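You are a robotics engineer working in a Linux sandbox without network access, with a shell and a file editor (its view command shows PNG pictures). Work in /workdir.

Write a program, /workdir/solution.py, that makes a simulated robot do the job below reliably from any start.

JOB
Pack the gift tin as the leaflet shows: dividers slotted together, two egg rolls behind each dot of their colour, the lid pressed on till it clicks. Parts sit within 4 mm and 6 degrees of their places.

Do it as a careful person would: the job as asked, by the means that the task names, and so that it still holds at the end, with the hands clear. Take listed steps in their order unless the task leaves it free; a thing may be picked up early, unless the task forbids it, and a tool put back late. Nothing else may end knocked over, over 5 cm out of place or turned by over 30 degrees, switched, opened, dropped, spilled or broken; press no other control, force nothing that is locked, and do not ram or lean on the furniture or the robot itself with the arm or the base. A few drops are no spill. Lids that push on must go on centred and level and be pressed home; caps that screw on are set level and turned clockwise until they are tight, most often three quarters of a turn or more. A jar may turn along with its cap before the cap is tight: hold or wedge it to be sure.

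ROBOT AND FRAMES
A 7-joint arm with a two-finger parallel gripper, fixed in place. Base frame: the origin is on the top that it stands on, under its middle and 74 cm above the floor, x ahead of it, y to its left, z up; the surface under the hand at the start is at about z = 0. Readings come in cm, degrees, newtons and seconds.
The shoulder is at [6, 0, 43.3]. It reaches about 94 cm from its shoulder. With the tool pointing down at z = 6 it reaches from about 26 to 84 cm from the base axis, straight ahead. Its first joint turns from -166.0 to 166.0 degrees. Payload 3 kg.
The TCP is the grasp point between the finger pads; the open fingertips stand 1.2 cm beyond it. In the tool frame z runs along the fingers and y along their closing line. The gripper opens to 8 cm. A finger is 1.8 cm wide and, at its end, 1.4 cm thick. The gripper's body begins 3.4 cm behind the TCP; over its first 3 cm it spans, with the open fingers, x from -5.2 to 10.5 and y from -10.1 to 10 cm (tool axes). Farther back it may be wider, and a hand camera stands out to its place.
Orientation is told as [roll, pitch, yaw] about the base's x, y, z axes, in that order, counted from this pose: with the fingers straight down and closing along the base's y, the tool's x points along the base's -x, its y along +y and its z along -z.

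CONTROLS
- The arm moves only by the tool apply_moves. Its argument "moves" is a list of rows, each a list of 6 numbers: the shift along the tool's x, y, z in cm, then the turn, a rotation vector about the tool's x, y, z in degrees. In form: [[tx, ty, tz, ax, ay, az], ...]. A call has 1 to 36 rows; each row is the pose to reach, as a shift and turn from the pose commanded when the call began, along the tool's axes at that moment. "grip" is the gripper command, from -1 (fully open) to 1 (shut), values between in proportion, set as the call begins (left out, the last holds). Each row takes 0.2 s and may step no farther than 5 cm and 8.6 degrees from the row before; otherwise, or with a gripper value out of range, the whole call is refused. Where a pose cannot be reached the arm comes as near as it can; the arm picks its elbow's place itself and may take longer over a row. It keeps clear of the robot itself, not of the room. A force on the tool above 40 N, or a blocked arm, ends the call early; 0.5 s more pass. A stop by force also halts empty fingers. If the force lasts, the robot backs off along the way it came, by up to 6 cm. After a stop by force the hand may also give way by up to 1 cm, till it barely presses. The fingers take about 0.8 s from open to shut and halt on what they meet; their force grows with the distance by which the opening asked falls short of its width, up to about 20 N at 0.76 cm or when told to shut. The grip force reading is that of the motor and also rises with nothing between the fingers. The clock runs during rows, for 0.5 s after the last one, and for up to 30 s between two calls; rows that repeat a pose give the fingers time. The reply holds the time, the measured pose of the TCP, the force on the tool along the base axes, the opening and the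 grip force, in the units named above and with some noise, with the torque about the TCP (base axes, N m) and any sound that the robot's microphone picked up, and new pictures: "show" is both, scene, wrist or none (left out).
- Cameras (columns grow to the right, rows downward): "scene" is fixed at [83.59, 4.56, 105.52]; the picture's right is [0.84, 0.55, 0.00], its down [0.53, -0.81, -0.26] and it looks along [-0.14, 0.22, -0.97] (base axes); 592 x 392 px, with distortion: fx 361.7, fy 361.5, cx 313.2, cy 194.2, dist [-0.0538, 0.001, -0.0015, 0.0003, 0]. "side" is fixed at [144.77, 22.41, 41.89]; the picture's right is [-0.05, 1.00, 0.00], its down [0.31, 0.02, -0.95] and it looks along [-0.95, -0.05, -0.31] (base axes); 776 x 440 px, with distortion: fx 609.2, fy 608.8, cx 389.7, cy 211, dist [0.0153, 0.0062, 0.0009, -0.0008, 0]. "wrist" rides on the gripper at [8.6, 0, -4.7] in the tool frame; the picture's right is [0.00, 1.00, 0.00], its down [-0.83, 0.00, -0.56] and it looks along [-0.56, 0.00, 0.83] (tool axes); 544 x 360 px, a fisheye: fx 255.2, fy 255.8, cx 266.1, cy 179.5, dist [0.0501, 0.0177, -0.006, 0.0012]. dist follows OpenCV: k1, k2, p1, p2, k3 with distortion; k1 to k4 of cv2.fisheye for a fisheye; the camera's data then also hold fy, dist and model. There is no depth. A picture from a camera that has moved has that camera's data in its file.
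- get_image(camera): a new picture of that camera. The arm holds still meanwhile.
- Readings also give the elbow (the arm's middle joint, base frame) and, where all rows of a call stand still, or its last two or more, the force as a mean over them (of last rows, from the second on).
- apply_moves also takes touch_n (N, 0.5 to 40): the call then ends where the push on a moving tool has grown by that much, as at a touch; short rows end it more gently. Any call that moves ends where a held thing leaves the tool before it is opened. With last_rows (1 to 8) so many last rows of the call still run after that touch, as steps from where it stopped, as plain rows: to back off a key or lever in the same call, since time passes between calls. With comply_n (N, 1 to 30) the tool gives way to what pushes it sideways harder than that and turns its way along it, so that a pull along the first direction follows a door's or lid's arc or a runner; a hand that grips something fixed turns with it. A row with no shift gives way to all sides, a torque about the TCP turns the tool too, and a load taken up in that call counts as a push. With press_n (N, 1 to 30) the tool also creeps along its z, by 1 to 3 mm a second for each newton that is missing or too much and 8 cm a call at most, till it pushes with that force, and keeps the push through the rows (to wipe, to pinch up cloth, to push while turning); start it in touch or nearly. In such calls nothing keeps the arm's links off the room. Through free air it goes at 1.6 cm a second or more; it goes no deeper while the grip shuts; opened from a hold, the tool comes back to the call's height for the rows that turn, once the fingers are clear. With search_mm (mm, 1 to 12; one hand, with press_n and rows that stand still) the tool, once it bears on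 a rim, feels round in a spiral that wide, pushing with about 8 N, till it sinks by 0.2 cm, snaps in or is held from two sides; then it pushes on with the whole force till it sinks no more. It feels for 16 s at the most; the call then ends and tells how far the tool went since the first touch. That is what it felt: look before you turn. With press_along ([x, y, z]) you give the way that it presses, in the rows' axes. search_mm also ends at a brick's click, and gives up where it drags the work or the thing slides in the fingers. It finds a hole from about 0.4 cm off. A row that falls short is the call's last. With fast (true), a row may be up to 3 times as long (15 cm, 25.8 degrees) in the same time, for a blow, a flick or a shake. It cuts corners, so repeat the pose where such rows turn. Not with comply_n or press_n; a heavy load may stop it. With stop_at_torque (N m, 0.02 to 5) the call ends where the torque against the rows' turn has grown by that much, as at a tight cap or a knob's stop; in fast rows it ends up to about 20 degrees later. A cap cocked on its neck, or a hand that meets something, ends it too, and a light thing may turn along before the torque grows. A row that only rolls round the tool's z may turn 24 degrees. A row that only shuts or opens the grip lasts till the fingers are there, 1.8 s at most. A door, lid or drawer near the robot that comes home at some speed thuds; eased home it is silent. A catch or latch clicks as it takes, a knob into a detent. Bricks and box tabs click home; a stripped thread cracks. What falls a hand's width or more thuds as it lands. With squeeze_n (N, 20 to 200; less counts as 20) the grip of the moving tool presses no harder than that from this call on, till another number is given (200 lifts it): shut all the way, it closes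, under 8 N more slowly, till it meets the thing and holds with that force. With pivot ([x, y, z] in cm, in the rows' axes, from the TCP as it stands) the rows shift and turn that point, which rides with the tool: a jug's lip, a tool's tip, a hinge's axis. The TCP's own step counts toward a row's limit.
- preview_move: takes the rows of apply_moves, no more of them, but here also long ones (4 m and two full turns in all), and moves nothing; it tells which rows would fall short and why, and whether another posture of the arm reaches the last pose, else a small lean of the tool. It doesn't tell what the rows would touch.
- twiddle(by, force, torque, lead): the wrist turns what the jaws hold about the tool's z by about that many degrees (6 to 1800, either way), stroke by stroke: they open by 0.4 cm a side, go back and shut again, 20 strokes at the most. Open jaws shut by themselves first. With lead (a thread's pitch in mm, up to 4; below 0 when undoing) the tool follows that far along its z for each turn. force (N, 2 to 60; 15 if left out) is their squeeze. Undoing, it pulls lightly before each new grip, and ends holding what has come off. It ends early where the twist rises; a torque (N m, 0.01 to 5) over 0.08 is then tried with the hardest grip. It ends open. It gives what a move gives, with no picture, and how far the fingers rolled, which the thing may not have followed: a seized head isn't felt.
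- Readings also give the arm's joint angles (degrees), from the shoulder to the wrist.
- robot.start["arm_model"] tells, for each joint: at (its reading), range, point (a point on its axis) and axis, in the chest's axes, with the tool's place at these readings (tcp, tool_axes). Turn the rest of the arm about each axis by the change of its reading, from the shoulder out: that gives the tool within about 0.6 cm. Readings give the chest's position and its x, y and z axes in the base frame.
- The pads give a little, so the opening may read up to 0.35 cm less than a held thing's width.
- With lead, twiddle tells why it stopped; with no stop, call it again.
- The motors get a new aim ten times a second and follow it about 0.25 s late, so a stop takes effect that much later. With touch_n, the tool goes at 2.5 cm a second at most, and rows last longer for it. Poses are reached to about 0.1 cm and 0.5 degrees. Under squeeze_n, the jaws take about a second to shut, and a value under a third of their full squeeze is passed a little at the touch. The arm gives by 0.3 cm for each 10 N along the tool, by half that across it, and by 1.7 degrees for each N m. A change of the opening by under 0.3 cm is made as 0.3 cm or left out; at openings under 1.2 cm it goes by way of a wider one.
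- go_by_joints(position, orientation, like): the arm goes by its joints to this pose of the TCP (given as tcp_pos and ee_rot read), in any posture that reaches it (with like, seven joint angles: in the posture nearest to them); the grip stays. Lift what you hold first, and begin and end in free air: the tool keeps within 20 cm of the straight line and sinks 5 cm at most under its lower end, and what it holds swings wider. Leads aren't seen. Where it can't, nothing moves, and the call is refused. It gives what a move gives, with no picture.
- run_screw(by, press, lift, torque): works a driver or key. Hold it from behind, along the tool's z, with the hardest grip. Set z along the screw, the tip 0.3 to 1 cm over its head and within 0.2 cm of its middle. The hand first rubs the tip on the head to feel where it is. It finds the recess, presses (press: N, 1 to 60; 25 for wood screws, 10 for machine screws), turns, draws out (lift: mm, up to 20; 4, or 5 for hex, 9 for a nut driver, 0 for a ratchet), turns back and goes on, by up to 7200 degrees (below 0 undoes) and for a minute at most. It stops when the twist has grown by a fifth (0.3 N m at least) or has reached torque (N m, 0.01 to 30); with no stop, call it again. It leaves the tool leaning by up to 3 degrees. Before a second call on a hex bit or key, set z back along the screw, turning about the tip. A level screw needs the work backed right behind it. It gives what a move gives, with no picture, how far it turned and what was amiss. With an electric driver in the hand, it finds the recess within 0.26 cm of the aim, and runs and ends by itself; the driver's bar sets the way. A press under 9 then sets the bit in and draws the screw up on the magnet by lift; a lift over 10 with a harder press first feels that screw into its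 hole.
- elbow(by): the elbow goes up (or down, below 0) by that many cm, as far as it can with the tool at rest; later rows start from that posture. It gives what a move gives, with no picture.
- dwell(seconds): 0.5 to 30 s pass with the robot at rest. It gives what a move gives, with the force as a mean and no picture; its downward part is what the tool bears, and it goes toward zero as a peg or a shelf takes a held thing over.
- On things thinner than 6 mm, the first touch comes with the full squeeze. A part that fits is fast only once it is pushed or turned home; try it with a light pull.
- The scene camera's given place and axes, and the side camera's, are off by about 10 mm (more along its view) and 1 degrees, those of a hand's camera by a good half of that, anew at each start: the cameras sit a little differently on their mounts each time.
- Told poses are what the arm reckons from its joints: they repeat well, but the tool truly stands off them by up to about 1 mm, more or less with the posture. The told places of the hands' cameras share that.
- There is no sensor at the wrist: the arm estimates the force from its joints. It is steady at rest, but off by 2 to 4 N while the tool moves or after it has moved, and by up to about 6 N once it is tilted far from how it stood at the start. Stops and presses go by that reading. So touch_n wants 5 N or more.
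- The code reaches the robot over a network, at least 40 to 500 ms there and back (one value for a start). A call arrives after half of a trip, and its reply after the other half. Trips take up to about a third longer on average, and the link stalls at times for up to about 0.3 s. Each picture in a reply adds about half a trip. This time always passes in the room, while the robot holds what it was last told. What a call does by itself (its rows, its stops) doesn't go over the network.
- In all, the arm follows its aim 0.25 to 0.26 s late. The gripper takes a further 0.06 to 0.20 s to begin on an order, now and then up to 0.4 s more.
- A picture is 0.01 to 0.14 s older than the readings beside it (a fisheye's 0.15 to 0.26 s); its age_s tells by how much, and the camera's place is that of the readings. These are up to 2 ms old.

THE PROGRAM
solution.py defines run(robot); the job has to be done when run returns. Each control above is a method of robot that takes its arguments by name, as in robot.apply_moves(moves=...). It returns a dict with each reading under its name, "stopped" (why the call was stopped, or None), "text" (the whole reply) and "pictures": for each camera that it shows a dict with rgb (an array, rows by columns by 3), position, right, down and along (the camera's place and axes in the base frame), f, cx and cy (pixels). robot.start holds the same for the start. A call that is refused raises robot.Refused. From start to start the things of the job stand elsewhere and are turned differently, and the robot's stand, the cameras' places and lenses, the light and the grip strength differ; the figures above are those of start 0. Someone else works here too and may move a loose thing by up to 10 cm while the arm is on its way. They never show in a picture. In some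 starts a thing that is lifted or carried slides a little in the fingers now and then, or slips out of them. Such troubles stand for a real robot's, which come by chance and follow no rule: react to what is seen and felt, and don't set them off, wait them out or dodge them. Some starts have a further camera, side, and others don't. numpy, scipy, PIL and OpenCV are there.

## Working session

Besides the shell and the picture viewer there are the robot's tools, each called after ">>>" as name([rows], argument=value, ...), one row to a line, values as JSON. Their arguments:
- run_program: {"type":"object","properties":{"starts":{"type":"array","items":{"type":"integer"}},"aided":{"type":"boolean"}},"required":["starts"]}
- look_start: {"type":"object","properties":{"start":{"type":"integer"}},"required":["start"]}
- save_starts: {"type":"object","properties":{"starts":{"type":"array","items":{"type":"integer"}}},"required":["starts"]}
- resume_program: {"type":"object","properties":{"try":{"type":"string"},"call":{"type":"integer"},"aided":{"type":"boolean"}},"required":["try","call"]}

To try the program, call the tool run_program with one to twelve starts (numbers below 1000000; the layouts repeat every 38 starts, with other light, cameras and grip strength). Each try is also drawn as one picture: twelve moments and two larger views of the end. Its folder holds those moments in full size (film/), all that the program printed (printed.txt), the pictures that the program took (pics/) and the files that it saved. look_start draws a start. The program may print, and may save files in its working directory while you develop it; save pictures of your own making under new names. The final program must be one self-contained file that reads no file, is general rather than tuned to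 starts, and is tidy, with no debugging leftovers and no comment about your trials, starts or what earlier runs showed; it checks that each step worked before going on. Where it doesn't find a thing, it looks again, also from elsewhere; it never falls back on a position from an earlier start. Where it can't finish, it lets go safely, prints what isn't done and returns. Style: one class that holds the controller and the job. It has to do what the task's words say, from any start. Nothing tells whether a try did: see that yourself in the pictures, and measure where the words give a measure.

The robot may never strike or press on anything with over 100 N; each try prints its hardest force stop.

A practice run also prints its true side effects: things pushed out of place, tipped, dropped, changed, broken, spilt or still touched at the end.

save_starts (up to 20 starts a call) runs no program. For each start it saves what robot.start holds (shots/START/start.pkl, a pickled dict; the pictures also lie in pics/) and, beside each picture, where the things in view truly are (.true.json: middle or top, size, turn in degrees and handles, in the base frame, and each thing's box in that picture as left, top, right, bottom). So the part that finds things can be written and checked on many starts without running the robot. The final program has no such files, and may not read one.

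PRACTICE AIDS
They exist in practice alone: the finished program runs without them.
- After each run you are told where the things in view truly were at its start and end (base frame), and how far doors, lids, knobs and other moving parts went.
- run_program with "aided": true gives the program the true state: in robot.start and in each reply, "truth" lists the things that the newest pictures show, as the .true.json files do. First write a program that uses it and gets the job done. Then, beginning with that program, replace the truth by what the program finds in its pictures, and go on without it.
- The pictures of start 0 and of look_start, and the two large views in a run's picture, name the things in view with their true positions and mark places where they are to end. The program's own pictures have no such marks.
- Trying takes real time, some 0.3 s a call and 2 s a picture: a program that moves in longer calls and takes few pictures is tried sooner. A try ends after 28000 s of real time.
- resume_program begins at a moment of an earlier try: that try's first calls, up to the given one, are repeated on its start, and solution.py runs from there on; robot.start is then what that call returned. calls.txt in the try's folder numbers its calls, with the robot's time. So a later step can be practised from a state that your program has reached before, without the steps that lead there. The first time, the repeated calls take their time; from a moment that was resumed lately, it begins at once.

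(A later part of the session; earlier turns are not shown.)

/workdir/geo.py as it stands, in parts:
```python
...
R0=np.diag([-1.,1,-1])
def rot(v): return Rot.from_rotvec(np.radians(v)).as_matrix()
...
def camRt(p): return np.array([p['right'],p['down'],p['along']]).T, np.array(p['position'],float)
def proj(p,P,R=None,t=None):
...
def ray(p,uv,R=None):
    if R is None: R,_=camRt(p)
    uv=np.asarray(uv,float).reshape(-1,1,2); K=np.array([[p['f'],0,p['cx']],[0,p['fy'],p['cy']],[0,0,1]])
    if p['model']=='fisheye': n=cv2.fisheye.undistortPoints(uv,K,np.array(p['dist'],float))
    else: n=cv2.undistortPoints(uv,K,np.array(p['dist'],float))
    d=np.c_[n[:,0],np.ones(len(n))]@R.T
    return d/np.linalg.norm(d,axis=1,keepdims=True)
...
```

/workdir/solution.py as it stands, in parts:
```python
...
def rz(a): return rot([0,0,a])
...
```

```bash
cd /workdir; ls runs/004_start0 runs/004_start0/pics | head -30; head -c 6000 runs/004_start0/printed.txt; head -20 runs/004_start0/calls.txt
```

```text
runs/004_start0:
calls.txt
film
film.png
log.pkl
pics
printed.txt
solution.py

runs/004_start0/pics:
000_scene.json
000_scene.png
000_side.json
000_side.png
000_wrist.json
000_wrist.png
005_wrist.json
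005_wrist.png
006_side.json
006_side.png
008_wrist.json
008_wrist.png
011_wrist.json
011_wrist.png
013_wrist.json
013_wrist.png
015_wrist.json
015_wrist.png
016_side.json
016_side.png
{'stopped': None, 'text': 'would fall short: row 1 (row 1: the arm is stretched; short by 7.5 cm and 0.0 degrees; no clear posture reaches the last pose from here)', 'would fall short': 'row 1 (row 1: the arm is stretched; short by 7.5 cm and 0.0 degrees; no clear posture reaches the last pose from here)', 'truth': [{'name': 'long divider', 'centre': [33.8, 22.7, 5.1], 'size': [13.0, 0.2, 7.7], 'yaw': -33.0, 'tilt': 0, 'foot_top_z': [1.2, 8.9]}, {'name': 'short divider', 'centre': [23.9, 19.1, 5.1], 'size': [4.9, 0.2, 7.7], 'yaw': 57.0, 'tilt': 0, 'foot_top_z': [1.2, 8.9]}, {'name': 'short divider', 'centre': [27.4, 16.8, 5.1], 'size': [4.9, 0.2, 7.7], 'yaw': 57.0, 'tilt': 0, 'foot_top_z': [1.2, 8.9]}, {'name': 'short divider', 'centre': [30.9, 14.4, 5.1], 'size': [4.9, 0.2, 7.7], 'yaw': 57.0, 'tilt': 0, 'foot_top_z': [1.2, 8.9]}, {'name': 'short divider', 'centre': [34.4, 12.1, 5.1], 'size': [4.9, 0.2, 7.7], 'yaw': 57.0, 'tilt': 0, 'foot_top_z': [1.2, 8.9]}, {'name': 'plain egg roll', 'centre': [81.6, 27.1, 5.1], 'size': [2.0, 2.0, 8.5], 'yaw': -124.0, 'tilt': 0, 'foot_top_z': [0.8, 9.3]}, {'name': 'plain egg roll', 'centre': [74.7, 25.1, 5.1], 'size': [2.0, 2.0, 8.5], 'yaw': -77.0, 'tilt': 0, 'foot_top_z': [0.8, 9.3]}, {'name': 'cocoa egg roll', 'centre': [86.3, 17.5, 5.1], 'size': [2.0, 2.0, 8.5], 'yaw': -30.0, 'tilt': 0, 'foot_top_z': [0.8, 9.3]}, {'name': 'cocoa egg roll', 'centre': [73.9, 32.2, 5.1], 'size': [2.0, 2.0, 8.5], 'yaw': 17.0, 'tilt': 0, 'foot_top_z': [0.8, 9.3]}, {'name': 'green tea egg roll', 'centre': [70.9, 27.6, 5.1], 'size': [2.0, 2.0, 8.5], 'yaw': 64.0, 'tilt': 0, 'foot_top_z':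 [0.8, 9.3]}, {'name': 'green tea egg roll', 'centre': [85.4, 24.5, 5.1], 'size': [2.0, 2.0, 8.5], 'yaw': 111.0, 'tilt': 0, 'foot_top_z': [0.8, 9.3]}, {'name': 'strawberry egg roll', 'centre': [78.6, 22.6, 5.1], 'size': [2.0, 2.0, 8.5], 'yaw': 158.0, 'tilt': 0, 'foot_top_z': [0.8, 9.3]}, {'name': 'strawberry egg roll', 'centre': [89.2, 22.0, 5.1], 'size': [2.0, 2.0, 8.5], 'yaw': -155.0, 'tilt': 0, 'foot_top_z': [0.8, 9.3]}, {'name': 'black sesame egg roll', 'centre': [77.7, 29.6, 5.1], 'size': [2.0, 2.0, 8.5], 'yaw': -108.0, 'tilt': 0, 'foot_top_z': [0.8, 9.3]}, {'name': 'black sesame egg roll', 'centre': [82.4, 20.0, 5.1], 'size': [2.0, 2.0, 8.5], 'yaw': -61.0, 'tilt': 0, 'foot_top_z': [0.8, 9.3]}, {'name': 'gift tin lid', 'centre': [25.5, 36.0, 2.2], 'size': [14.0, 5.9, 4.3], 'yaw': 0.0, 'tilt': 0, 'foot_top_z': [0.0, 4.3]}], 'pictures': {}}
{'stopped': None, 'text': 'every row is in reach', 'every row is in reach': '', 'truth': [{'name': 'long divider', 'centre': [33.8, 22.7, 5.1], 'size': [13.0, 0.2, 7.7], 'yaw': -33.0, 'tilt': 0, 'foot_top_z': [1.2, 8.9]}, {'name': 'short divider', 'centre': [23.9, 19.1, 5.1], 'size': [4.9, 0.2, 7.7], 'yaw': 57.0, 'tilt': 0, 'foot_top_z': [1.2, 8.9]}, {'name': 'short divider', 'centre': [27.4, 16.8, 5.1], 'size': [4.9, 0.2, 7.7], 'yaw': 57.0, 'tilt': 0, 'foot_top_z': [1.2, 8.9]}, {'name': 'short divider', 'centre': [30.9, 14.4, 5.1], 'size': [4.9, 0.2, 7.7], 'yaw': 57.0, 'tilt': 0, 'foot_top_z': [1.2, 8.9]}, {'name': 'short divider', 'centre': [34.4, 12.1, 5.1], 'size': [4.9, 0.2, 7.7], 'yaw': 57.0, 'tilt': 0, 'foot_top_z': [1.2, 8.9]}, {'name': 'plain egg roll', 'centre': [81.6, 27.1, 5.1], 'size': [2.0, 2.0, 8.5], 'yaw': -124.0, 'tilt': 0, 'foot_top_z': [0.8, 9.3]}, {'name': 'plain egg roll', 'centre': [74.7, 25.1, 5.1], 'size': [2.0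, 2.0, 8.5], 'yaw': -77.0, 'tilt': 0, 'foot_top_z': [0.8, 9.3]}, {'name': 'cocoa egg roll', 'centre': [86.3, 17.5, 5.1], 'size': [2.0, 2.0, 8.5], 'yaw': -30.0, 'tilt': 0, 'foot_top_z': [0.8, 9.3]}, {'name': 'cocoa egg roll', 'centre': [73.9, 32.2, 5.1], 'size': [2.0, 2.0, 8.5], 'yaw': 17.0, 'tilt': 0, 'foot_top_z': [0.8, 9.3]}, {'name': 'green tea egg roll', 'centre': [70.9, 27.6, 5.1], 'size': [2.0, 2.0, 8.5], 'yaw': 64.0, 'tilt': 0, 'foot_top_z': [0.8, 9.3]}, {'name': 'green tea egg roll', 'centre': [85.4, 24.5, 5.1], 'size': [2.0, 2.0, 8.5], 'yaw': 111.0, 'tilt': 0, 'foot_top_z': [0.8, 9.3]}, {'name': 'strawberry egg roll', 'centre': [78.6, 22.6, 5.1], 'size': [2.0, 2.0, 8.5], 'yaw': 158.0, 'tilt': 0, 'foot_top_z': [0.8, 9.3]}, {'name': 'strawberry egg roll', 'centre': [89.2, 22.0, 5.1], 'size': [2.0, 2.0, 8.5], 'yaw': -155.0, 'tilt': 0, 'foot_top_z': [0.8, 9.3]}, {'name': 'black sesame egg roll', 'centre': [77.7, 29.6, 5.1], 'size': [2.0, 2.0, 8.5], 'yaw': -108.0, 'tilt': 0, 'foot_top_z': [0.8, 9.3]}, {'name': 'black sesame egg roll', 'centre': [82.4, 20.0, 5.1], 'size': [2.0, 2.0, 8.5], 'yaw': -61.0, 'tilt': 0, 'foot_top_z': [0.8, 9.3]}, {'name': 'gift tin lid', 'centre': [25.5, 36.0, 2.2], 'size': [14.0, 5.9, 4.3], 'yaw': 0.0, 'tilt': 0, 'foot_top_z': [0.0, 4.3]}], 'pictures': {}}
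{'stopped': None, 'text': 'would fall short: row 1 (row 1: joint 4 at its end (1 is at the shoulder); short by 14.1 cm and 0.0 degrees; no clear posture reaches the last pose from here)', 'would fall short': 'row 1 (row 1: joint 4 at its end (1 is at the shoulder); short by 14.1 cm and 0.0 degrees; no clear posture reaches the last pose from here)', 'truth': [{'name': 'long divider', 'centre': [33.8, 22.7, 5.1], 'size': [13.0, 0.2, 7.7], 'yaw': -33.0, 'tilt': 0, 'foot_top_z': [1.2, 8.9]}, {'name': 'short divider', 'centre': [23.9, 19.1, 5.1], 'size': [4.9, 0.2, 7.7], 'yaw': 57.0, 'tilt': 0, 'foot_top_z': [1.2, 8.9]}, {'name': 'short divider', 'centre': [27.4, 16.8, 5.1], 'size': [4.9, 0.2, 7.7], 'yaw': 57.0, 'tilt': 0, 'foot_top_z': [1.2, 8.9]}, {'name': 'short divider', 'centre': [30.9, 14.4, 5.1], 'size': [4.9, 0.2, 7.7], 'yaw': 57.0, 'tilt': 0, 'foot_top_z': [1.2, 8.9]}, {'name': 'short divider', 'centre': [34.4, 12.1, 5.1], 'size': [4.9, 0.2, 7.7], 'yaw': 57.0, 'tilt': 0, 'foot_top_z': [1.2, 8.9]}, {'name': 'plain egg roll', 'centre': [81.6, 27.1, 5.1], 'size': [2.0, 2.0, 8.5], 'yaw': -124.0, 'tilt': 0, 'foot_top_z': [0.8, 9.3]}, {'name': 'plain egg roll', 'centre': [74.7, 25.1, 5.1], 'size': [2.0, 2.0, 8.5], 'yaw': -77.0, 'tilt': 0, 'f1 0.1 s preview_move
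2 0.1 s preview_move
3 0.2 s preview_move
4 2.4 s apply_moves
5 2.5 s get_image
6 2.6 s get_image
7 4.4 s apply_moves
8 4.5 s get_image
9 6.7 s apply_moves
10 6.8 s get_image
11 9.0 s apply_moves
12 9.2 s get_image
13 10.6 s apply_moves
14 10.7 s get_image
15 10.8 s get_image
16 13.0 s apply_moves
17 13.1 s get_image
18 15.5 s apply_moves
19 15.6 s get_image
20 19.0 s apply_moves
```

```bash
cd /workdir; cat > mont.py <<'E'
import sys,glob,os
from PIL import Image, ImageDraw
def mont(files,out,cols=3,scale=1,crop=None):
    ims=[]
    for f in files:
        im=Image.open(f).convert('RGB') if isinstance(f,str) else Image.fromarray(f)
        if crop: im=im.crop(crop)
        if scale!=1: im=im.resize((int(im.width*scale),int(im.height*scale)),Image.LANCZOS)
        if isinstance(f,str): ImageDraw.Draw(im).text((5,5),os.path.basename(f),fill=(255,255,0))
        ims.append(im)
    w=max(i.width for i in ims);h=max(i.height for i in ims)
    W=Image.new('RGB',(w*min(cols,len(ims)),h*((len(ims)+cols-1)//cols)))
    for i,im in enumerate(ims): W.paste(im,((i%cols)*w,(i//cols)*h))
    W.save(out)
E
python3 -c "
from mont import *
f=sorted(glob.glob('runs/004_start0/pics/*wrist.png'))[1:]
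print(len(f)); mont(f[:12],'v/a.png'); mont(f[12:],'v/b.png')"
```

```text
22
```

View /workdir/v/a.png

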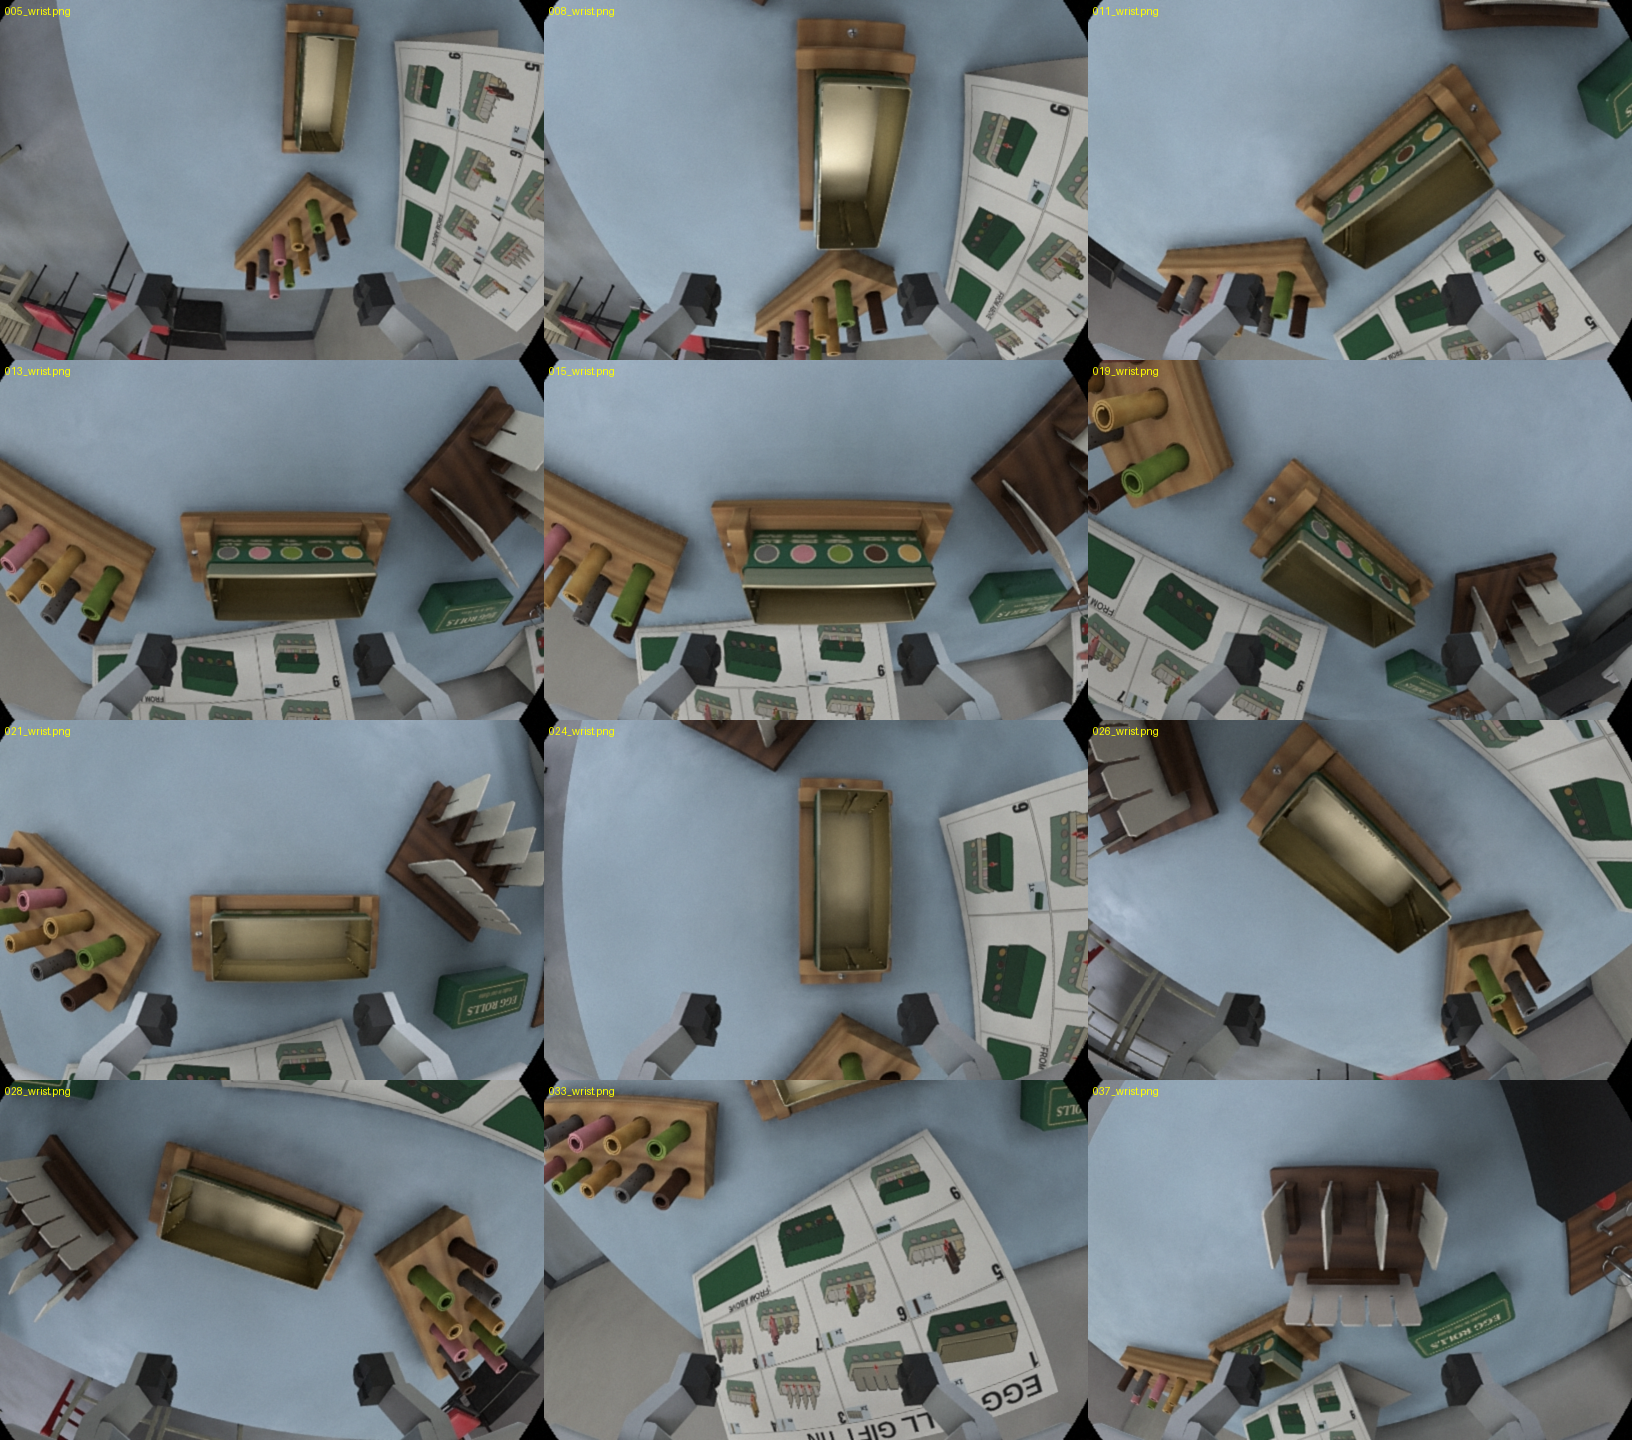

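View /workdir/v/b.png

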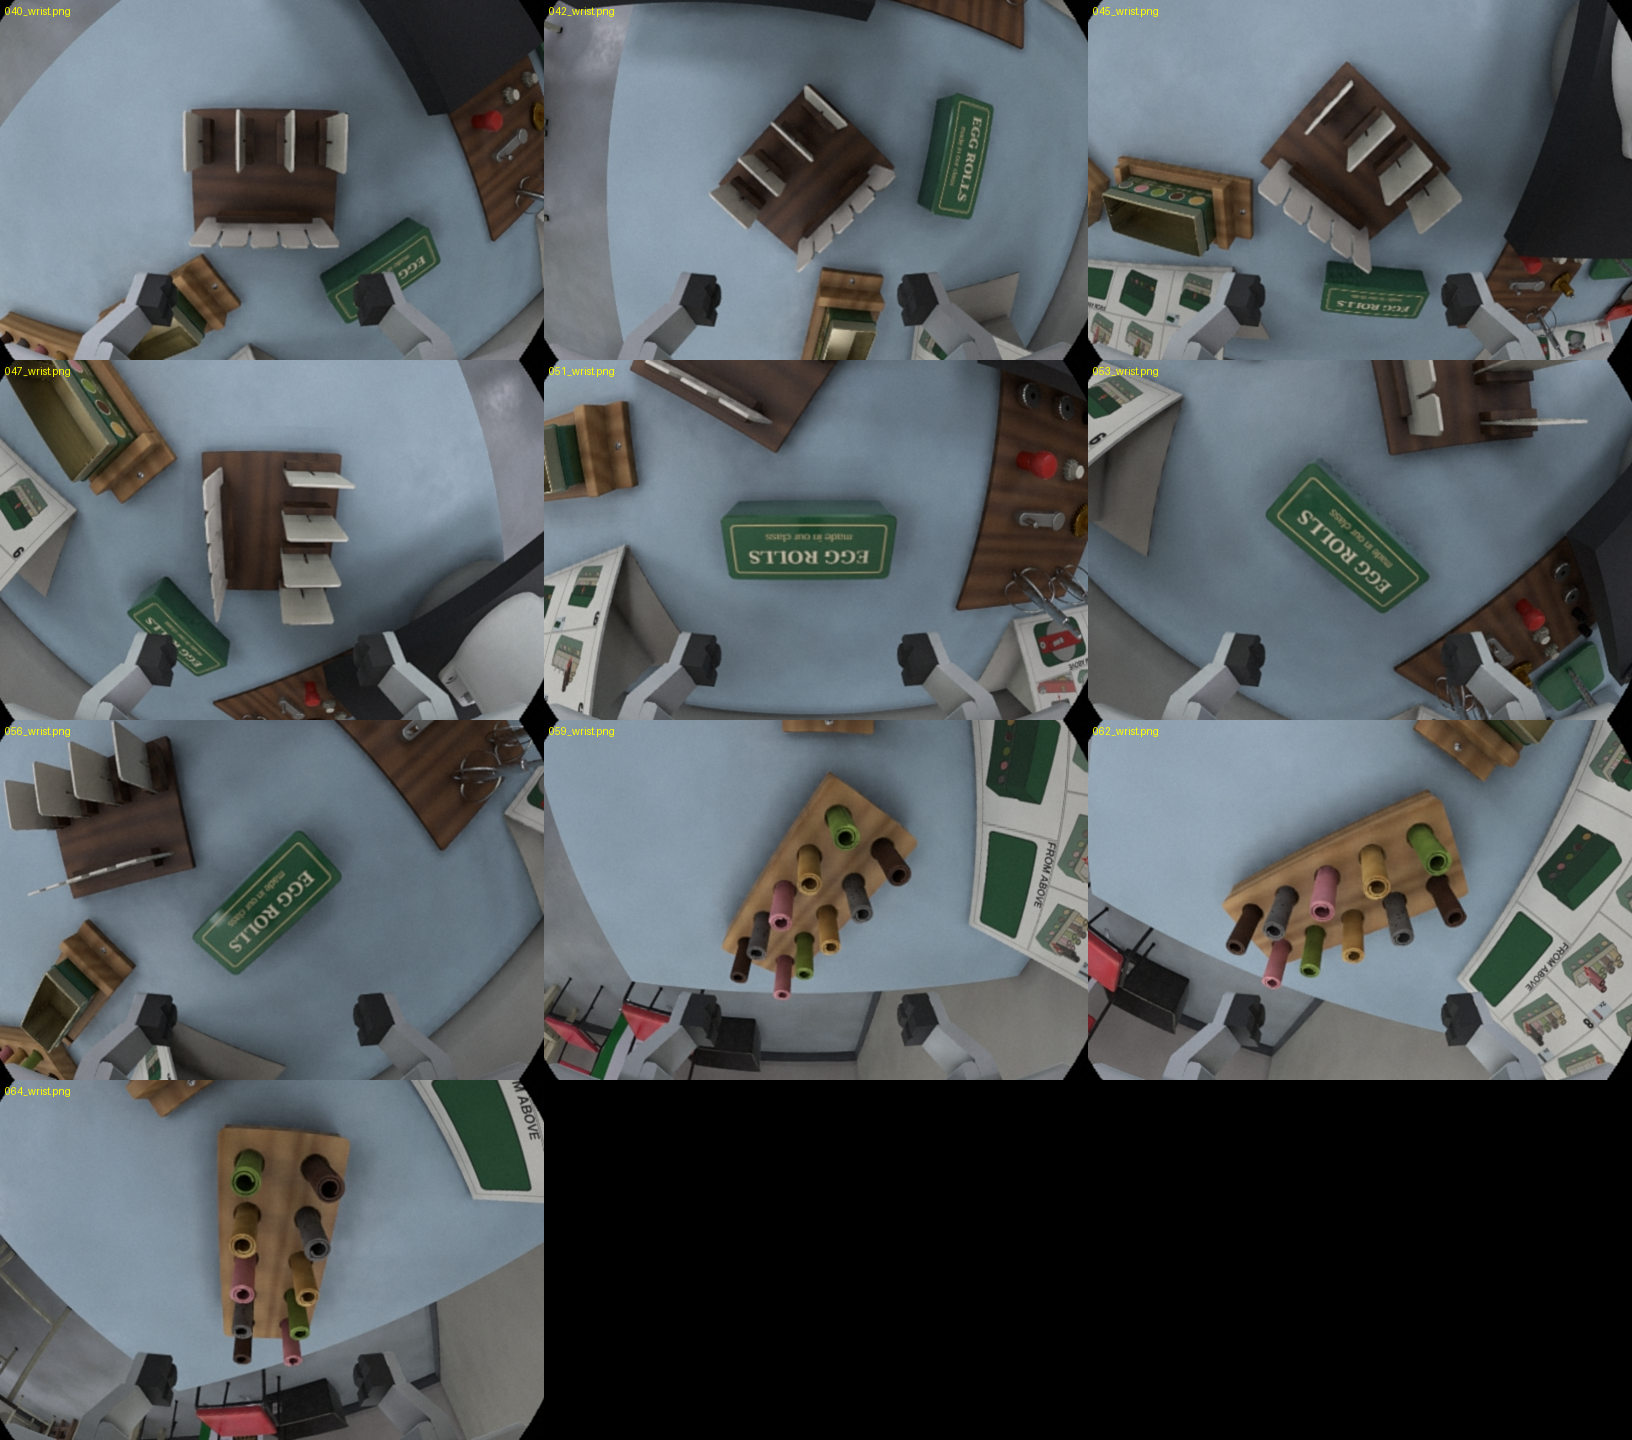

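```bash
cd /workdir; cat > ba.py <<'E'
import pickle,sys,itertools
from geo import *
from scipy.optimize import least_squares
def load(run):
    L=pickle.load(open(run+'/log.pkl','rb'))
    return [r for r in L if 'wrist' in r['pictures']]
def ortho(R):
    u,_,v=np.linalg.svd(R); return u@v
def corrected(p,h):
    R,t=camRt(p); R=ortho(R)
    return R@rot(h[3:]), t+R@h[:3]
def calibrate(P,verbose=True):
    sift=cv2.SIFT_create(contrastThreshold=0.02); F=[]
    for p in P:
        g=cv2.cvtColor(p['rgb'],cv2.COLOR_RGB2GRAY); m=np.full(g.shape,255,np.uint8); m[265:,60:190]=0; m[265:,340:470]=0; m[335:]=0
        k,d=sift.detectAndCompute(g,m); F.append((np.array([q.pt for q in k])-0.25,d))
    bf=cv2.BFMatcher(); M=[]
    for i,j in itertools.combinations(range(len(P)),2):
        mm=[a for a,b in bf.knnMatch(F[i][1],F[j][1],k=2) if a.distance<0.7*b.distance]
        if len(mm)<6 or np.linalg.norm(P[i]['position']-P[j]['position'])<3: continue
        a=ray(P[i],F[i][0][[m.queryIdx for m in mm]],np.eye(3)); b=ray(P[j],F[j][0][[m.trainIdx for m in mm]],np.eye(3))
        M.append((i,j,a,b))
    def res(h):
        C=[corrected(p,h) for p in P]; out=[]
        for i,j,a,b in M:
            A=a@C[i][0].T;B=b@C[j][0].T;t=C[j][1]-C[i][1]; na=np.cross(t,A);nb=np.cross(t,B)
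            out.append((na*B).sum(1)/np.sqrt((na**2).sum(1)+(nb**2).sum(1))*255)
        return np.concatenate(out)
    h=np.zeros(6)
    for s in (3,1,0.4):
        h=least_squares(res,h,loss='cauchy',f_scale=s).x
    r=res(h)
    if verbose: print(len(r),'h',h.round(3),'med',np.median(abs(r)),'before',np.median(abs(res(np.zeros(6)))))
    return h
if __name__=='__main__':
    L=load(sys.argv[1]); P=[r['pictures']['wrist'] for r in L]
    h=calibrate(P); calibrate(P[:11]); calibrate(P[11:]); calibrate(P[::2]); calibrate(P[1::2])
    for r in L[:8]:
        p=r['pictures']['wrist']; R,t=camRt(p); Rt=Rot.from_euler('xyz',r['st']['ee_rot'],degrees=True).as_matrix()@R0
        print((Rt.T@(t-r['st']['tcp_pos'])).round(2),(Rt.T@R).round(4).ravel())
    print([k for k in L[0]])
E
python3 ba.py runs/004_start0
```

```text
6455 h [ 0.036 -0.609 -0.598  0.467  0.319 -0.006] med 10.045228441490291 before 10.603964264067132
2309 h [ 0.035 -0.589 -0.573  0.518  0.315  0.003] med 0.5712965150898098 before 4.225206166030487
1346 h [-0.001 -0.559 -0.724  0.459  0.369  0.018] med 7.3387463609974155 before 8.608703894895754
1603 h [ 0.085 -0.647 -0.547  0.457  0.256 -0.011] med 7.575247354461442 before 8.238106761444934
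1339 h [-0.009 -0.552 -0.666  0.545  0.404 -0.04 ] med 19.684150772496714 before 17.817189747256613
[ 8.55  0.08 -4.74] [ 1.600e-03 -8.280e-01 -5.608e-01  1.000e+00  2.000e-04  2.500e-03
 -2.000e-03 -5.608e-01  8.280e-01]
[ 8.58  0.09 -4.74] [ 9.000e-04 -8.277e-01 -5.612e-01  1.000e+00 -4.000e-04  2.200e-03
 -2.100e-03 -5.612e-01  8.277e-01]
[ 8.51  0.05 -4.74] [ 1.700e-03 -8.268e-01 -5.626e-01  1.000e+00  6.000e-04  2.100e-03
 -1.300e-03 -5.625e-01  8.267e-01]
[ 8.49  0.   -4.75] [ 9.000e-04 -8.260e-01 -5.638e-01  1.000e+00  3.000e-04  1.000e-03
 -7.000e-04 -5.637e-01  8.260e-01]
[ 8.49 -0.02 -4.74] [ 1.700e-03 -8.264e-01 -5.632e-01  1.000e+00  7.000e-04  1.900e-03
 -1.100e-03 -5.631e-01  8.265e-01]
[ 8.54 -0.08 -4.75] [ 3.000e-04 -8.253e-01 -5.646e-01  1.000e+00  1.000e-03 -7.000e-04
  1.100e-03 -5.645e-01  8.253e-01]
[ 8.49  0.   -4.76] [ 0.001  -0.8258 -0.564   1.     -0.      0.0019 -0.0015 -0.564   0.8258]
[ 8.54  0.08 -4.7 ] [ 1.300e-03 -8.274e-01 -5.616e-01  1.000e+00  9.000e-04  8.000e-04
 -3.000e-04 -5.616e-01  8.274e-01]
['stopped', 'text', 'taken', 'truth', 'pictures', 'name', 'st']
```

```bash
cd /workdir; python3 -c "
from mont import *
d='runs/004_start0/pics/'
def z(n,box,s):
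    im=Image.open(d+n).convert('RGB').crop(box); return im.resize((im.width*s,im.height*s),Image.BICUBIC)
W=Image.new('RGB',(1600,1100))
W.paste(z('015_wrist.png',(160,135,420,270),4),(0,0))
W.paste(z('024_wrist.png',(240,50,360,270),4),(1080,0))
W.paste(z('028_wrist.png',(140,55,380,215),4),(0,540))
W.save('v/a.png')
W=Image.new('RGB',(1600,1100))
W.paste(z('037_wrist.png',(165,80,370,255),4),(0,0))
W.paste(z('047_wrist.png',(190,85,365,270),4),(830,0))
W.paste(z('045_wrist.png',(160,150,380,280),3),(0,705))
W.paste(z('028_wrist.png',(0,50,145,245),2),(830,745))
W.save('v/b.png')
mont([d+'006_side.png',d+'016_side.png'],'v/c.png',2,2,(150,0,550,330))
"
```

```text
(no output)
```

View /workdir/v/a.png

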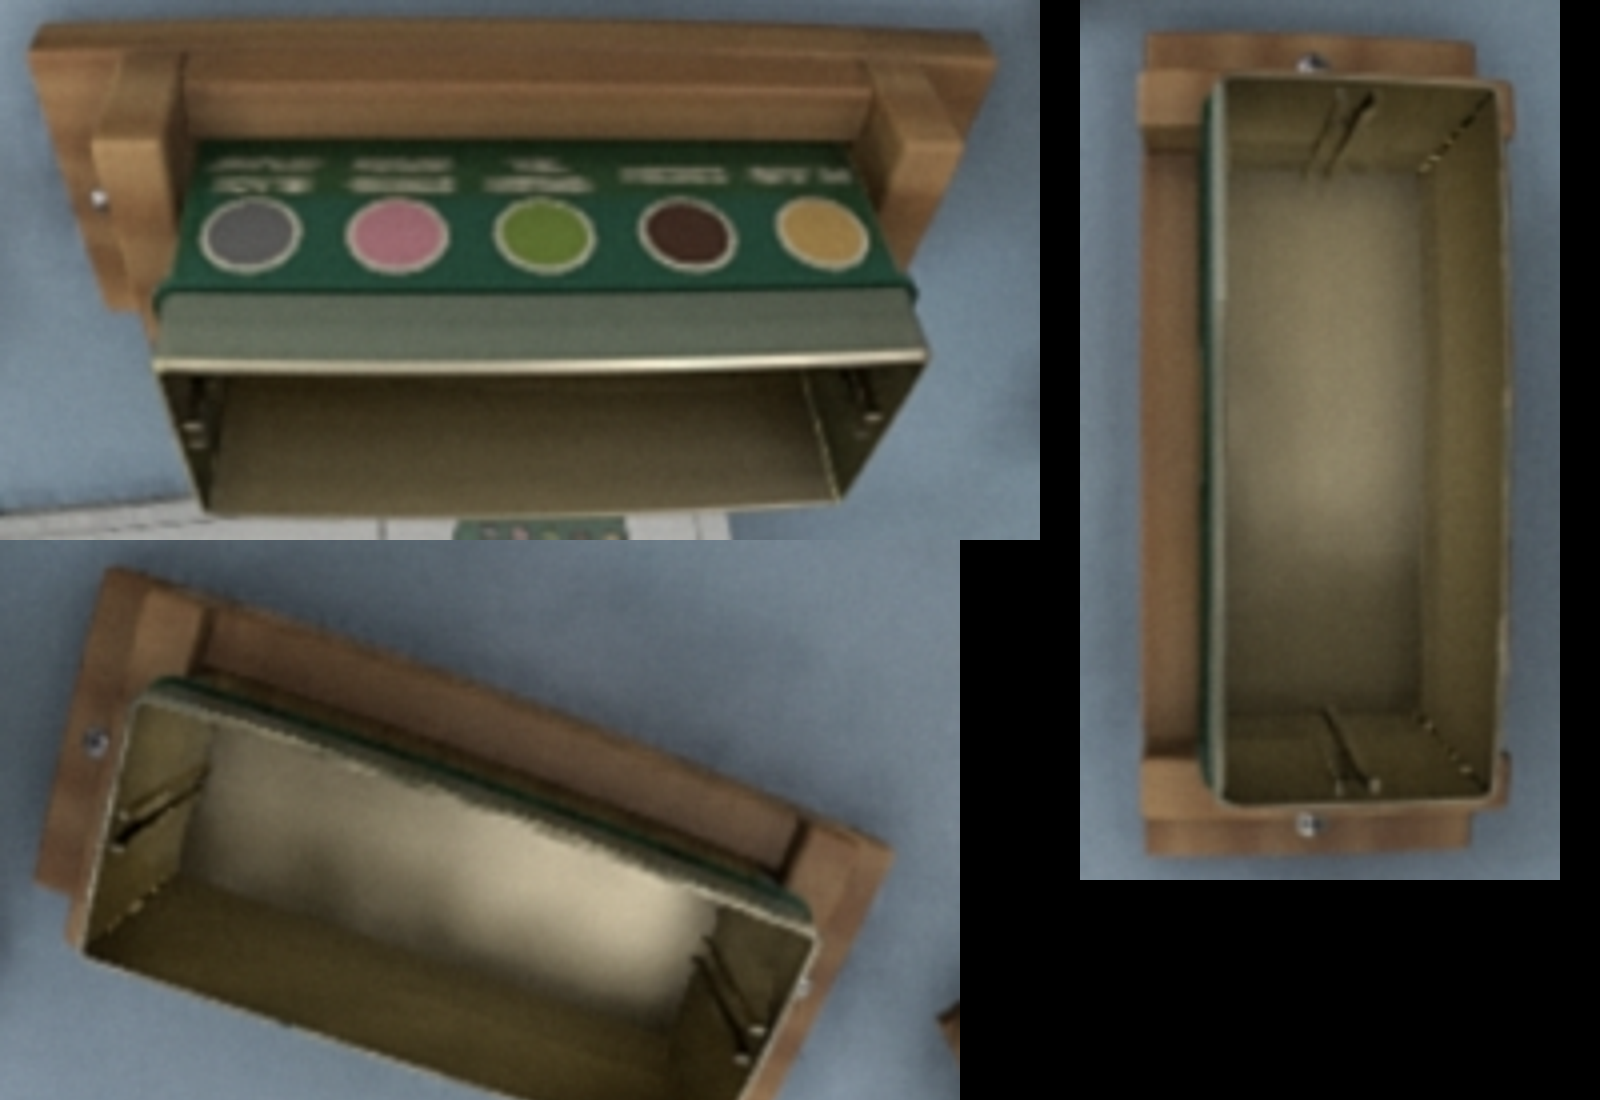

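View /workdir/v/b.png

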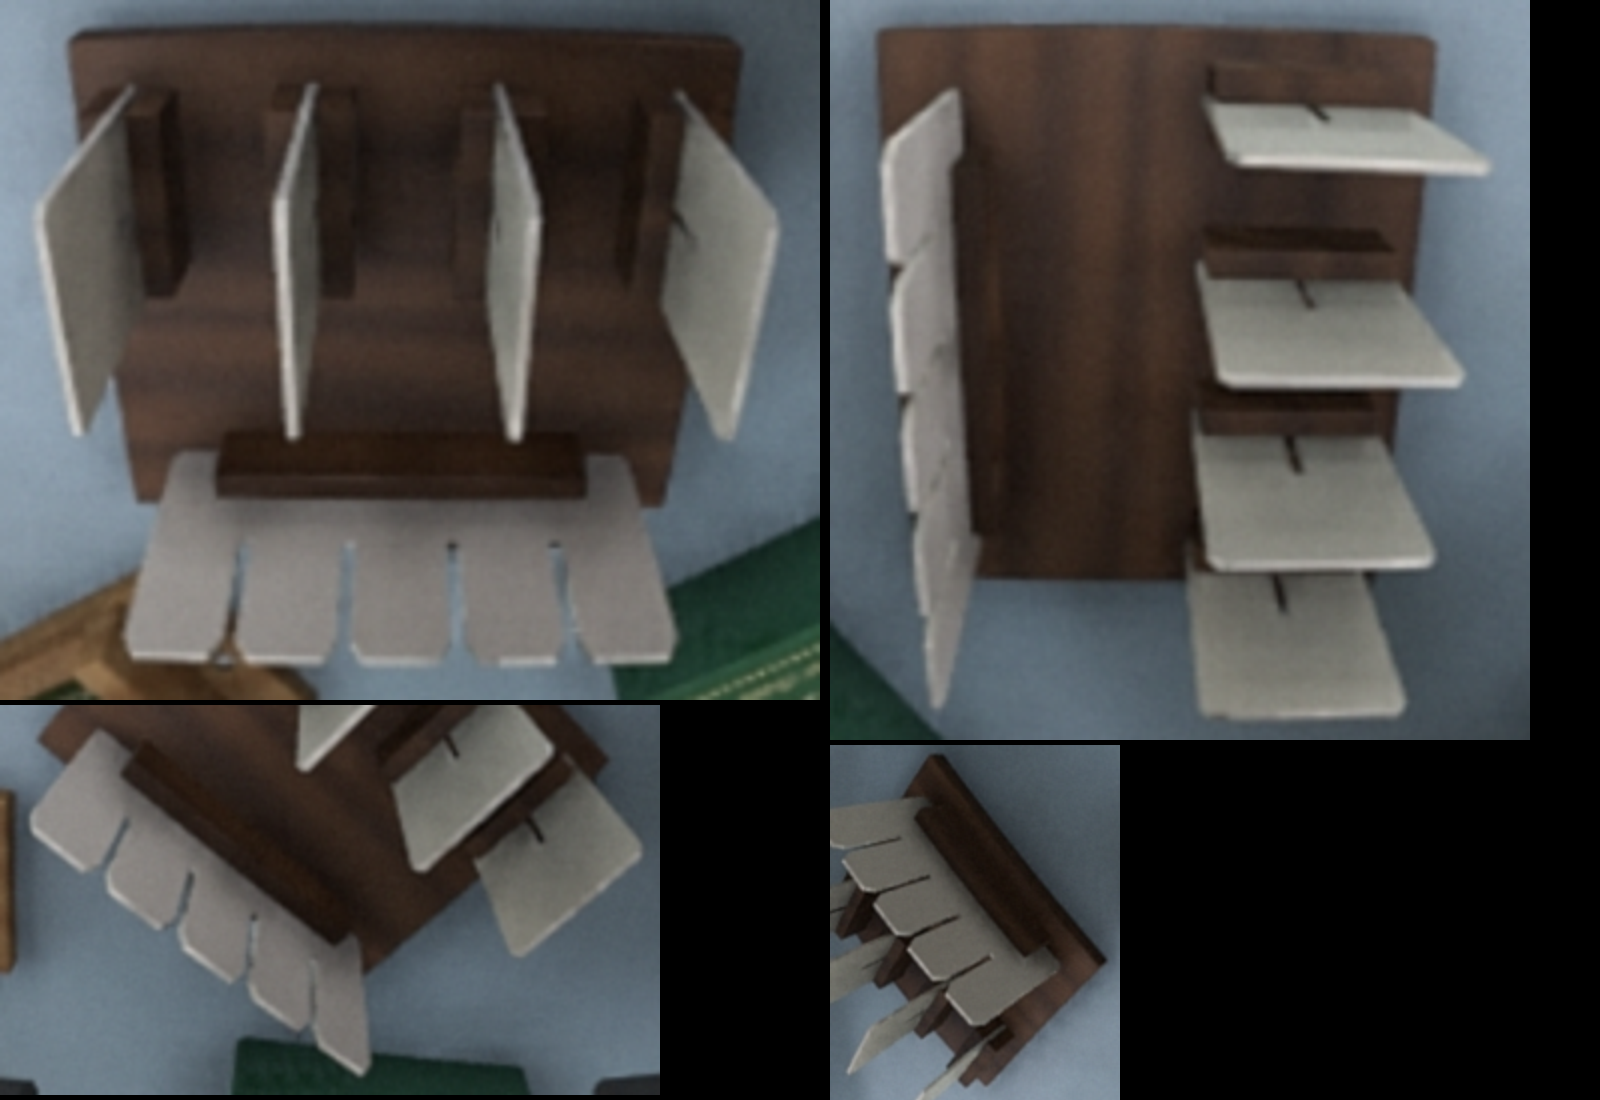

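View /workdir/v/c.png

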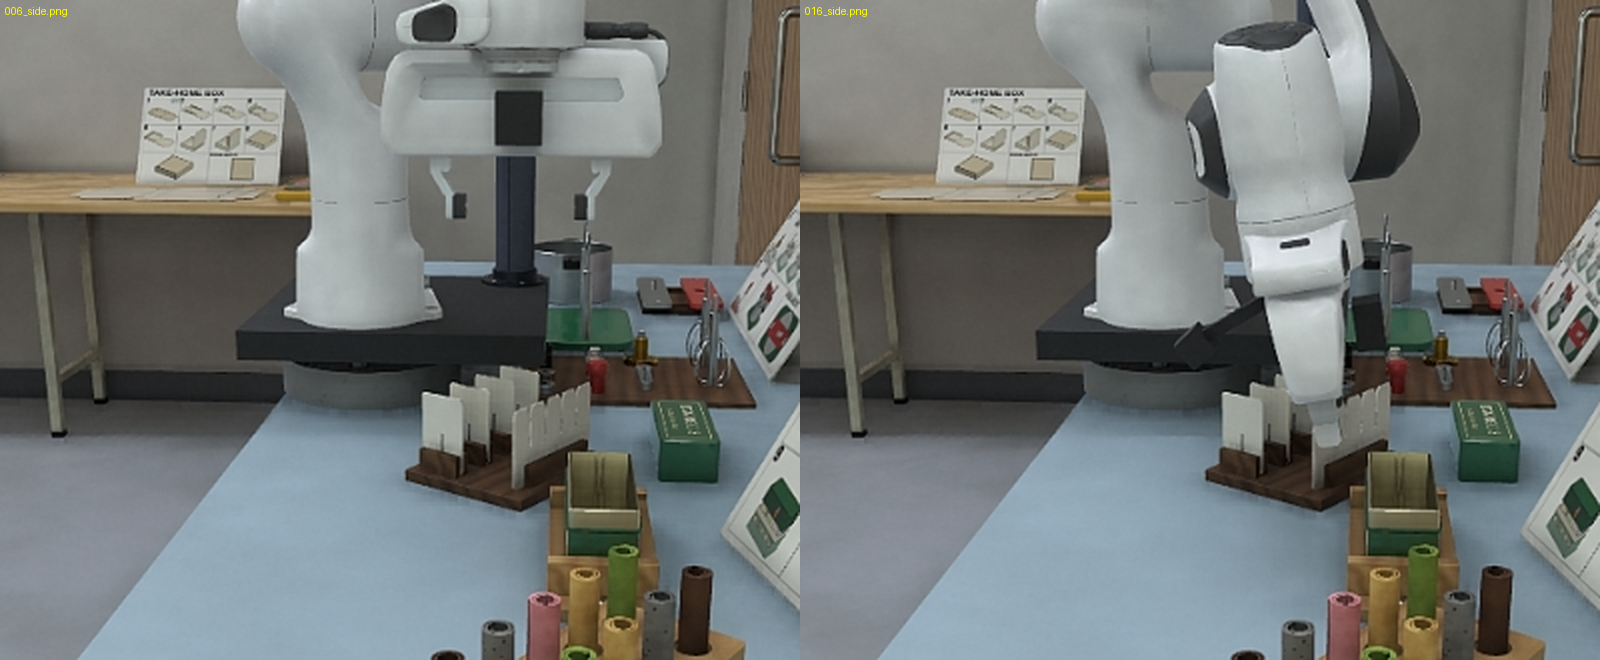

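```bash
cd /workdir; cat > meas.py <<'E'
from ba import *
import json
from PIL import Image
def getpic(run,n,cam='wrist'):
    p=json.load(open(f'{run}/pics/{n:03d}_{cam}.json')); p['rgb']=np.array(Image.open(f'{run}/pics/{n:03d}_{cam}.png').convert('RGB')); return p
def fix(p,h):
    R,t=corrected(p,h); q=dict(p); q['position']=t; q['right'],q['down'],q['along']=R.T; return q
def tri(obs):
    A=np.zeros((3,3));b=np.zeros(3);L=[]
    for p,uv in obs:
        d=ray(p,uv)[0];M=np.eye(3)-np.outer(d,d);A+=M;b+=M@p['position'];L.append((M,p['position']))
    X=np.linalg.solve(A,b); return X,max(np.linalg.norm(M@(X-t)) for M,t in L)
def rectify(p,o,u,v,ur,vr,s=40,grid=True):
    a=np.arange(ur[0],ur[1],1/s);b=np.arange(vr[1],vr[0],-1/s)
    P=np.array(o)+a[None,:,None]*np.array(u)+b[:,None,None]*np.array(v)
    uv=proj(p,P).astype(np.float32); im=cv2.remap(p['rgb'],uv[...,0],uv[...,1],cv2.INTER_CUBIC)
    if grid:
        for i in range(int(np.ceil(ur[0])),int(ur[1])+1):
            for j in range(int(np.ceil(vr[0])),int(vr[1])+1):
                c=(int(round((i-ur[0])*s)),int(round((vr[1]-j)*s))); cv2.circle(im,c,1,(255,0,0) if i==0 or j==0 else (255,255,0),-1)
            cv2.putText(im,str(i),(int((i-ur[0])*s)-5,10),0,.35,(255,255,0))
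        for j in range(int(np.ceil(vr[0])),int(vr[1])+1): cv2.putText(im,str(j),(0,int((vr[1]-j)*s)+4),0,.35,(255,255,0))
    return im
E
python3 - <<'E'
from meas import *
run='runs/004_start0';h=np.array([0.035,-0.6,-0.59,0.5,0.32,0])
G=lambda n:fix(getpic(run,n),h)
a,b,c=G(15),G(24),G(28)
A=lambda x,y:(a,[160+(x+.5)/4-.5,135+(y+.5)/4-.5]);B=lambda x,y:(b,[240+(x-1080+.5)/4-.5,50+(y+.5)/4-.5]);C=lambda x,y:(c,[140+(x+.5)/4-.5,55+(y-540+.5)/4-.5])
pts=dict(sf=[A(155,367),B(1220,803)],pf=[A(928,356),B(1222,76)],sb=[A(203,515),B(1497,798)],pb=[A(840,499),B(1497,88)],
 base_sf=[A(30,52),B(1148,855)],base_pf=[A(995,60),B(1148,33)],blk_s=[A(95,143),B(1140,818)],blk_p=[A(955,143),B(1140,72)],blk_si=[A(165,143),B(1140,758)],screw=[A(99,198),B(1309,824)])
X={k:tri(v) for k,v in pts.items()}
o=np.mean([X[k][0] for k in('sf','pf','sb','pb')],0); ax=X['sf'][0]+X['sb'][0]-X['pf'][0]-X['pb'][0]; yaw=np.degrees(np.arctan2(ax[1],ax[0])); print(o,yaw); o[2]=0
for k in X: print(k,(rz(yaw).T@(X[k][0]-o)).round(2),round(X[k][1],2))
from mont import *
R=rz(yaw)
ims=[rectify(a,o+R@[0,-2.8,0],R[:,0],[0,0,1],(-10,10),(-.5,8.5)),rectify(G(13),o+R@[0,-2.8,0],R[:,0],[0,0,1],(-10,10),(-.5,8.5)),
 rectify(b,o+[0,0,X['sf'][0][2]],R[:,0],R[:,1],(-10,10),(-4.5,4.5)),rectify(G(21),o+[0,0,X['sf'][0][2]],R[:,0],R[:,1],(-10,10),(-4.5,4.5)),
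 rectify(b,o+[0,0,1.0],R[:,0],R[:,1],(-11,11),(-4.5,4.5)),rectify(G(21),o+[0,0,1.0],R[:,0],R[:,1],(-11,11),(-4.5,4.5))]
mont(ims,'v/a.png',2)
E
```

```text
[52.97076371 26.9641836   7.65485236] 0.24277655155094632
sf [ 6.57 -2.61  7.68] 0.0
pf [-6.6  -2.56  7.66] 0.02
sb [6.64 2.61 7.66] 0.0
pb [-6.61  2.56  7.62] 0.04
base_sf [10.23 -4.15  1.09] 0.04
base_pf [-10.26  -4.1    1.11] 0.01
blk_s [ 8.13 -4.22  3.99] 0.07
blk_p [-8.08 -4.16  3.9 ] 0.05
blk_si [ 6.78 -4.21  3.98] 0.04
screw [ 9.48 -0.12  1.24] 0.05
```

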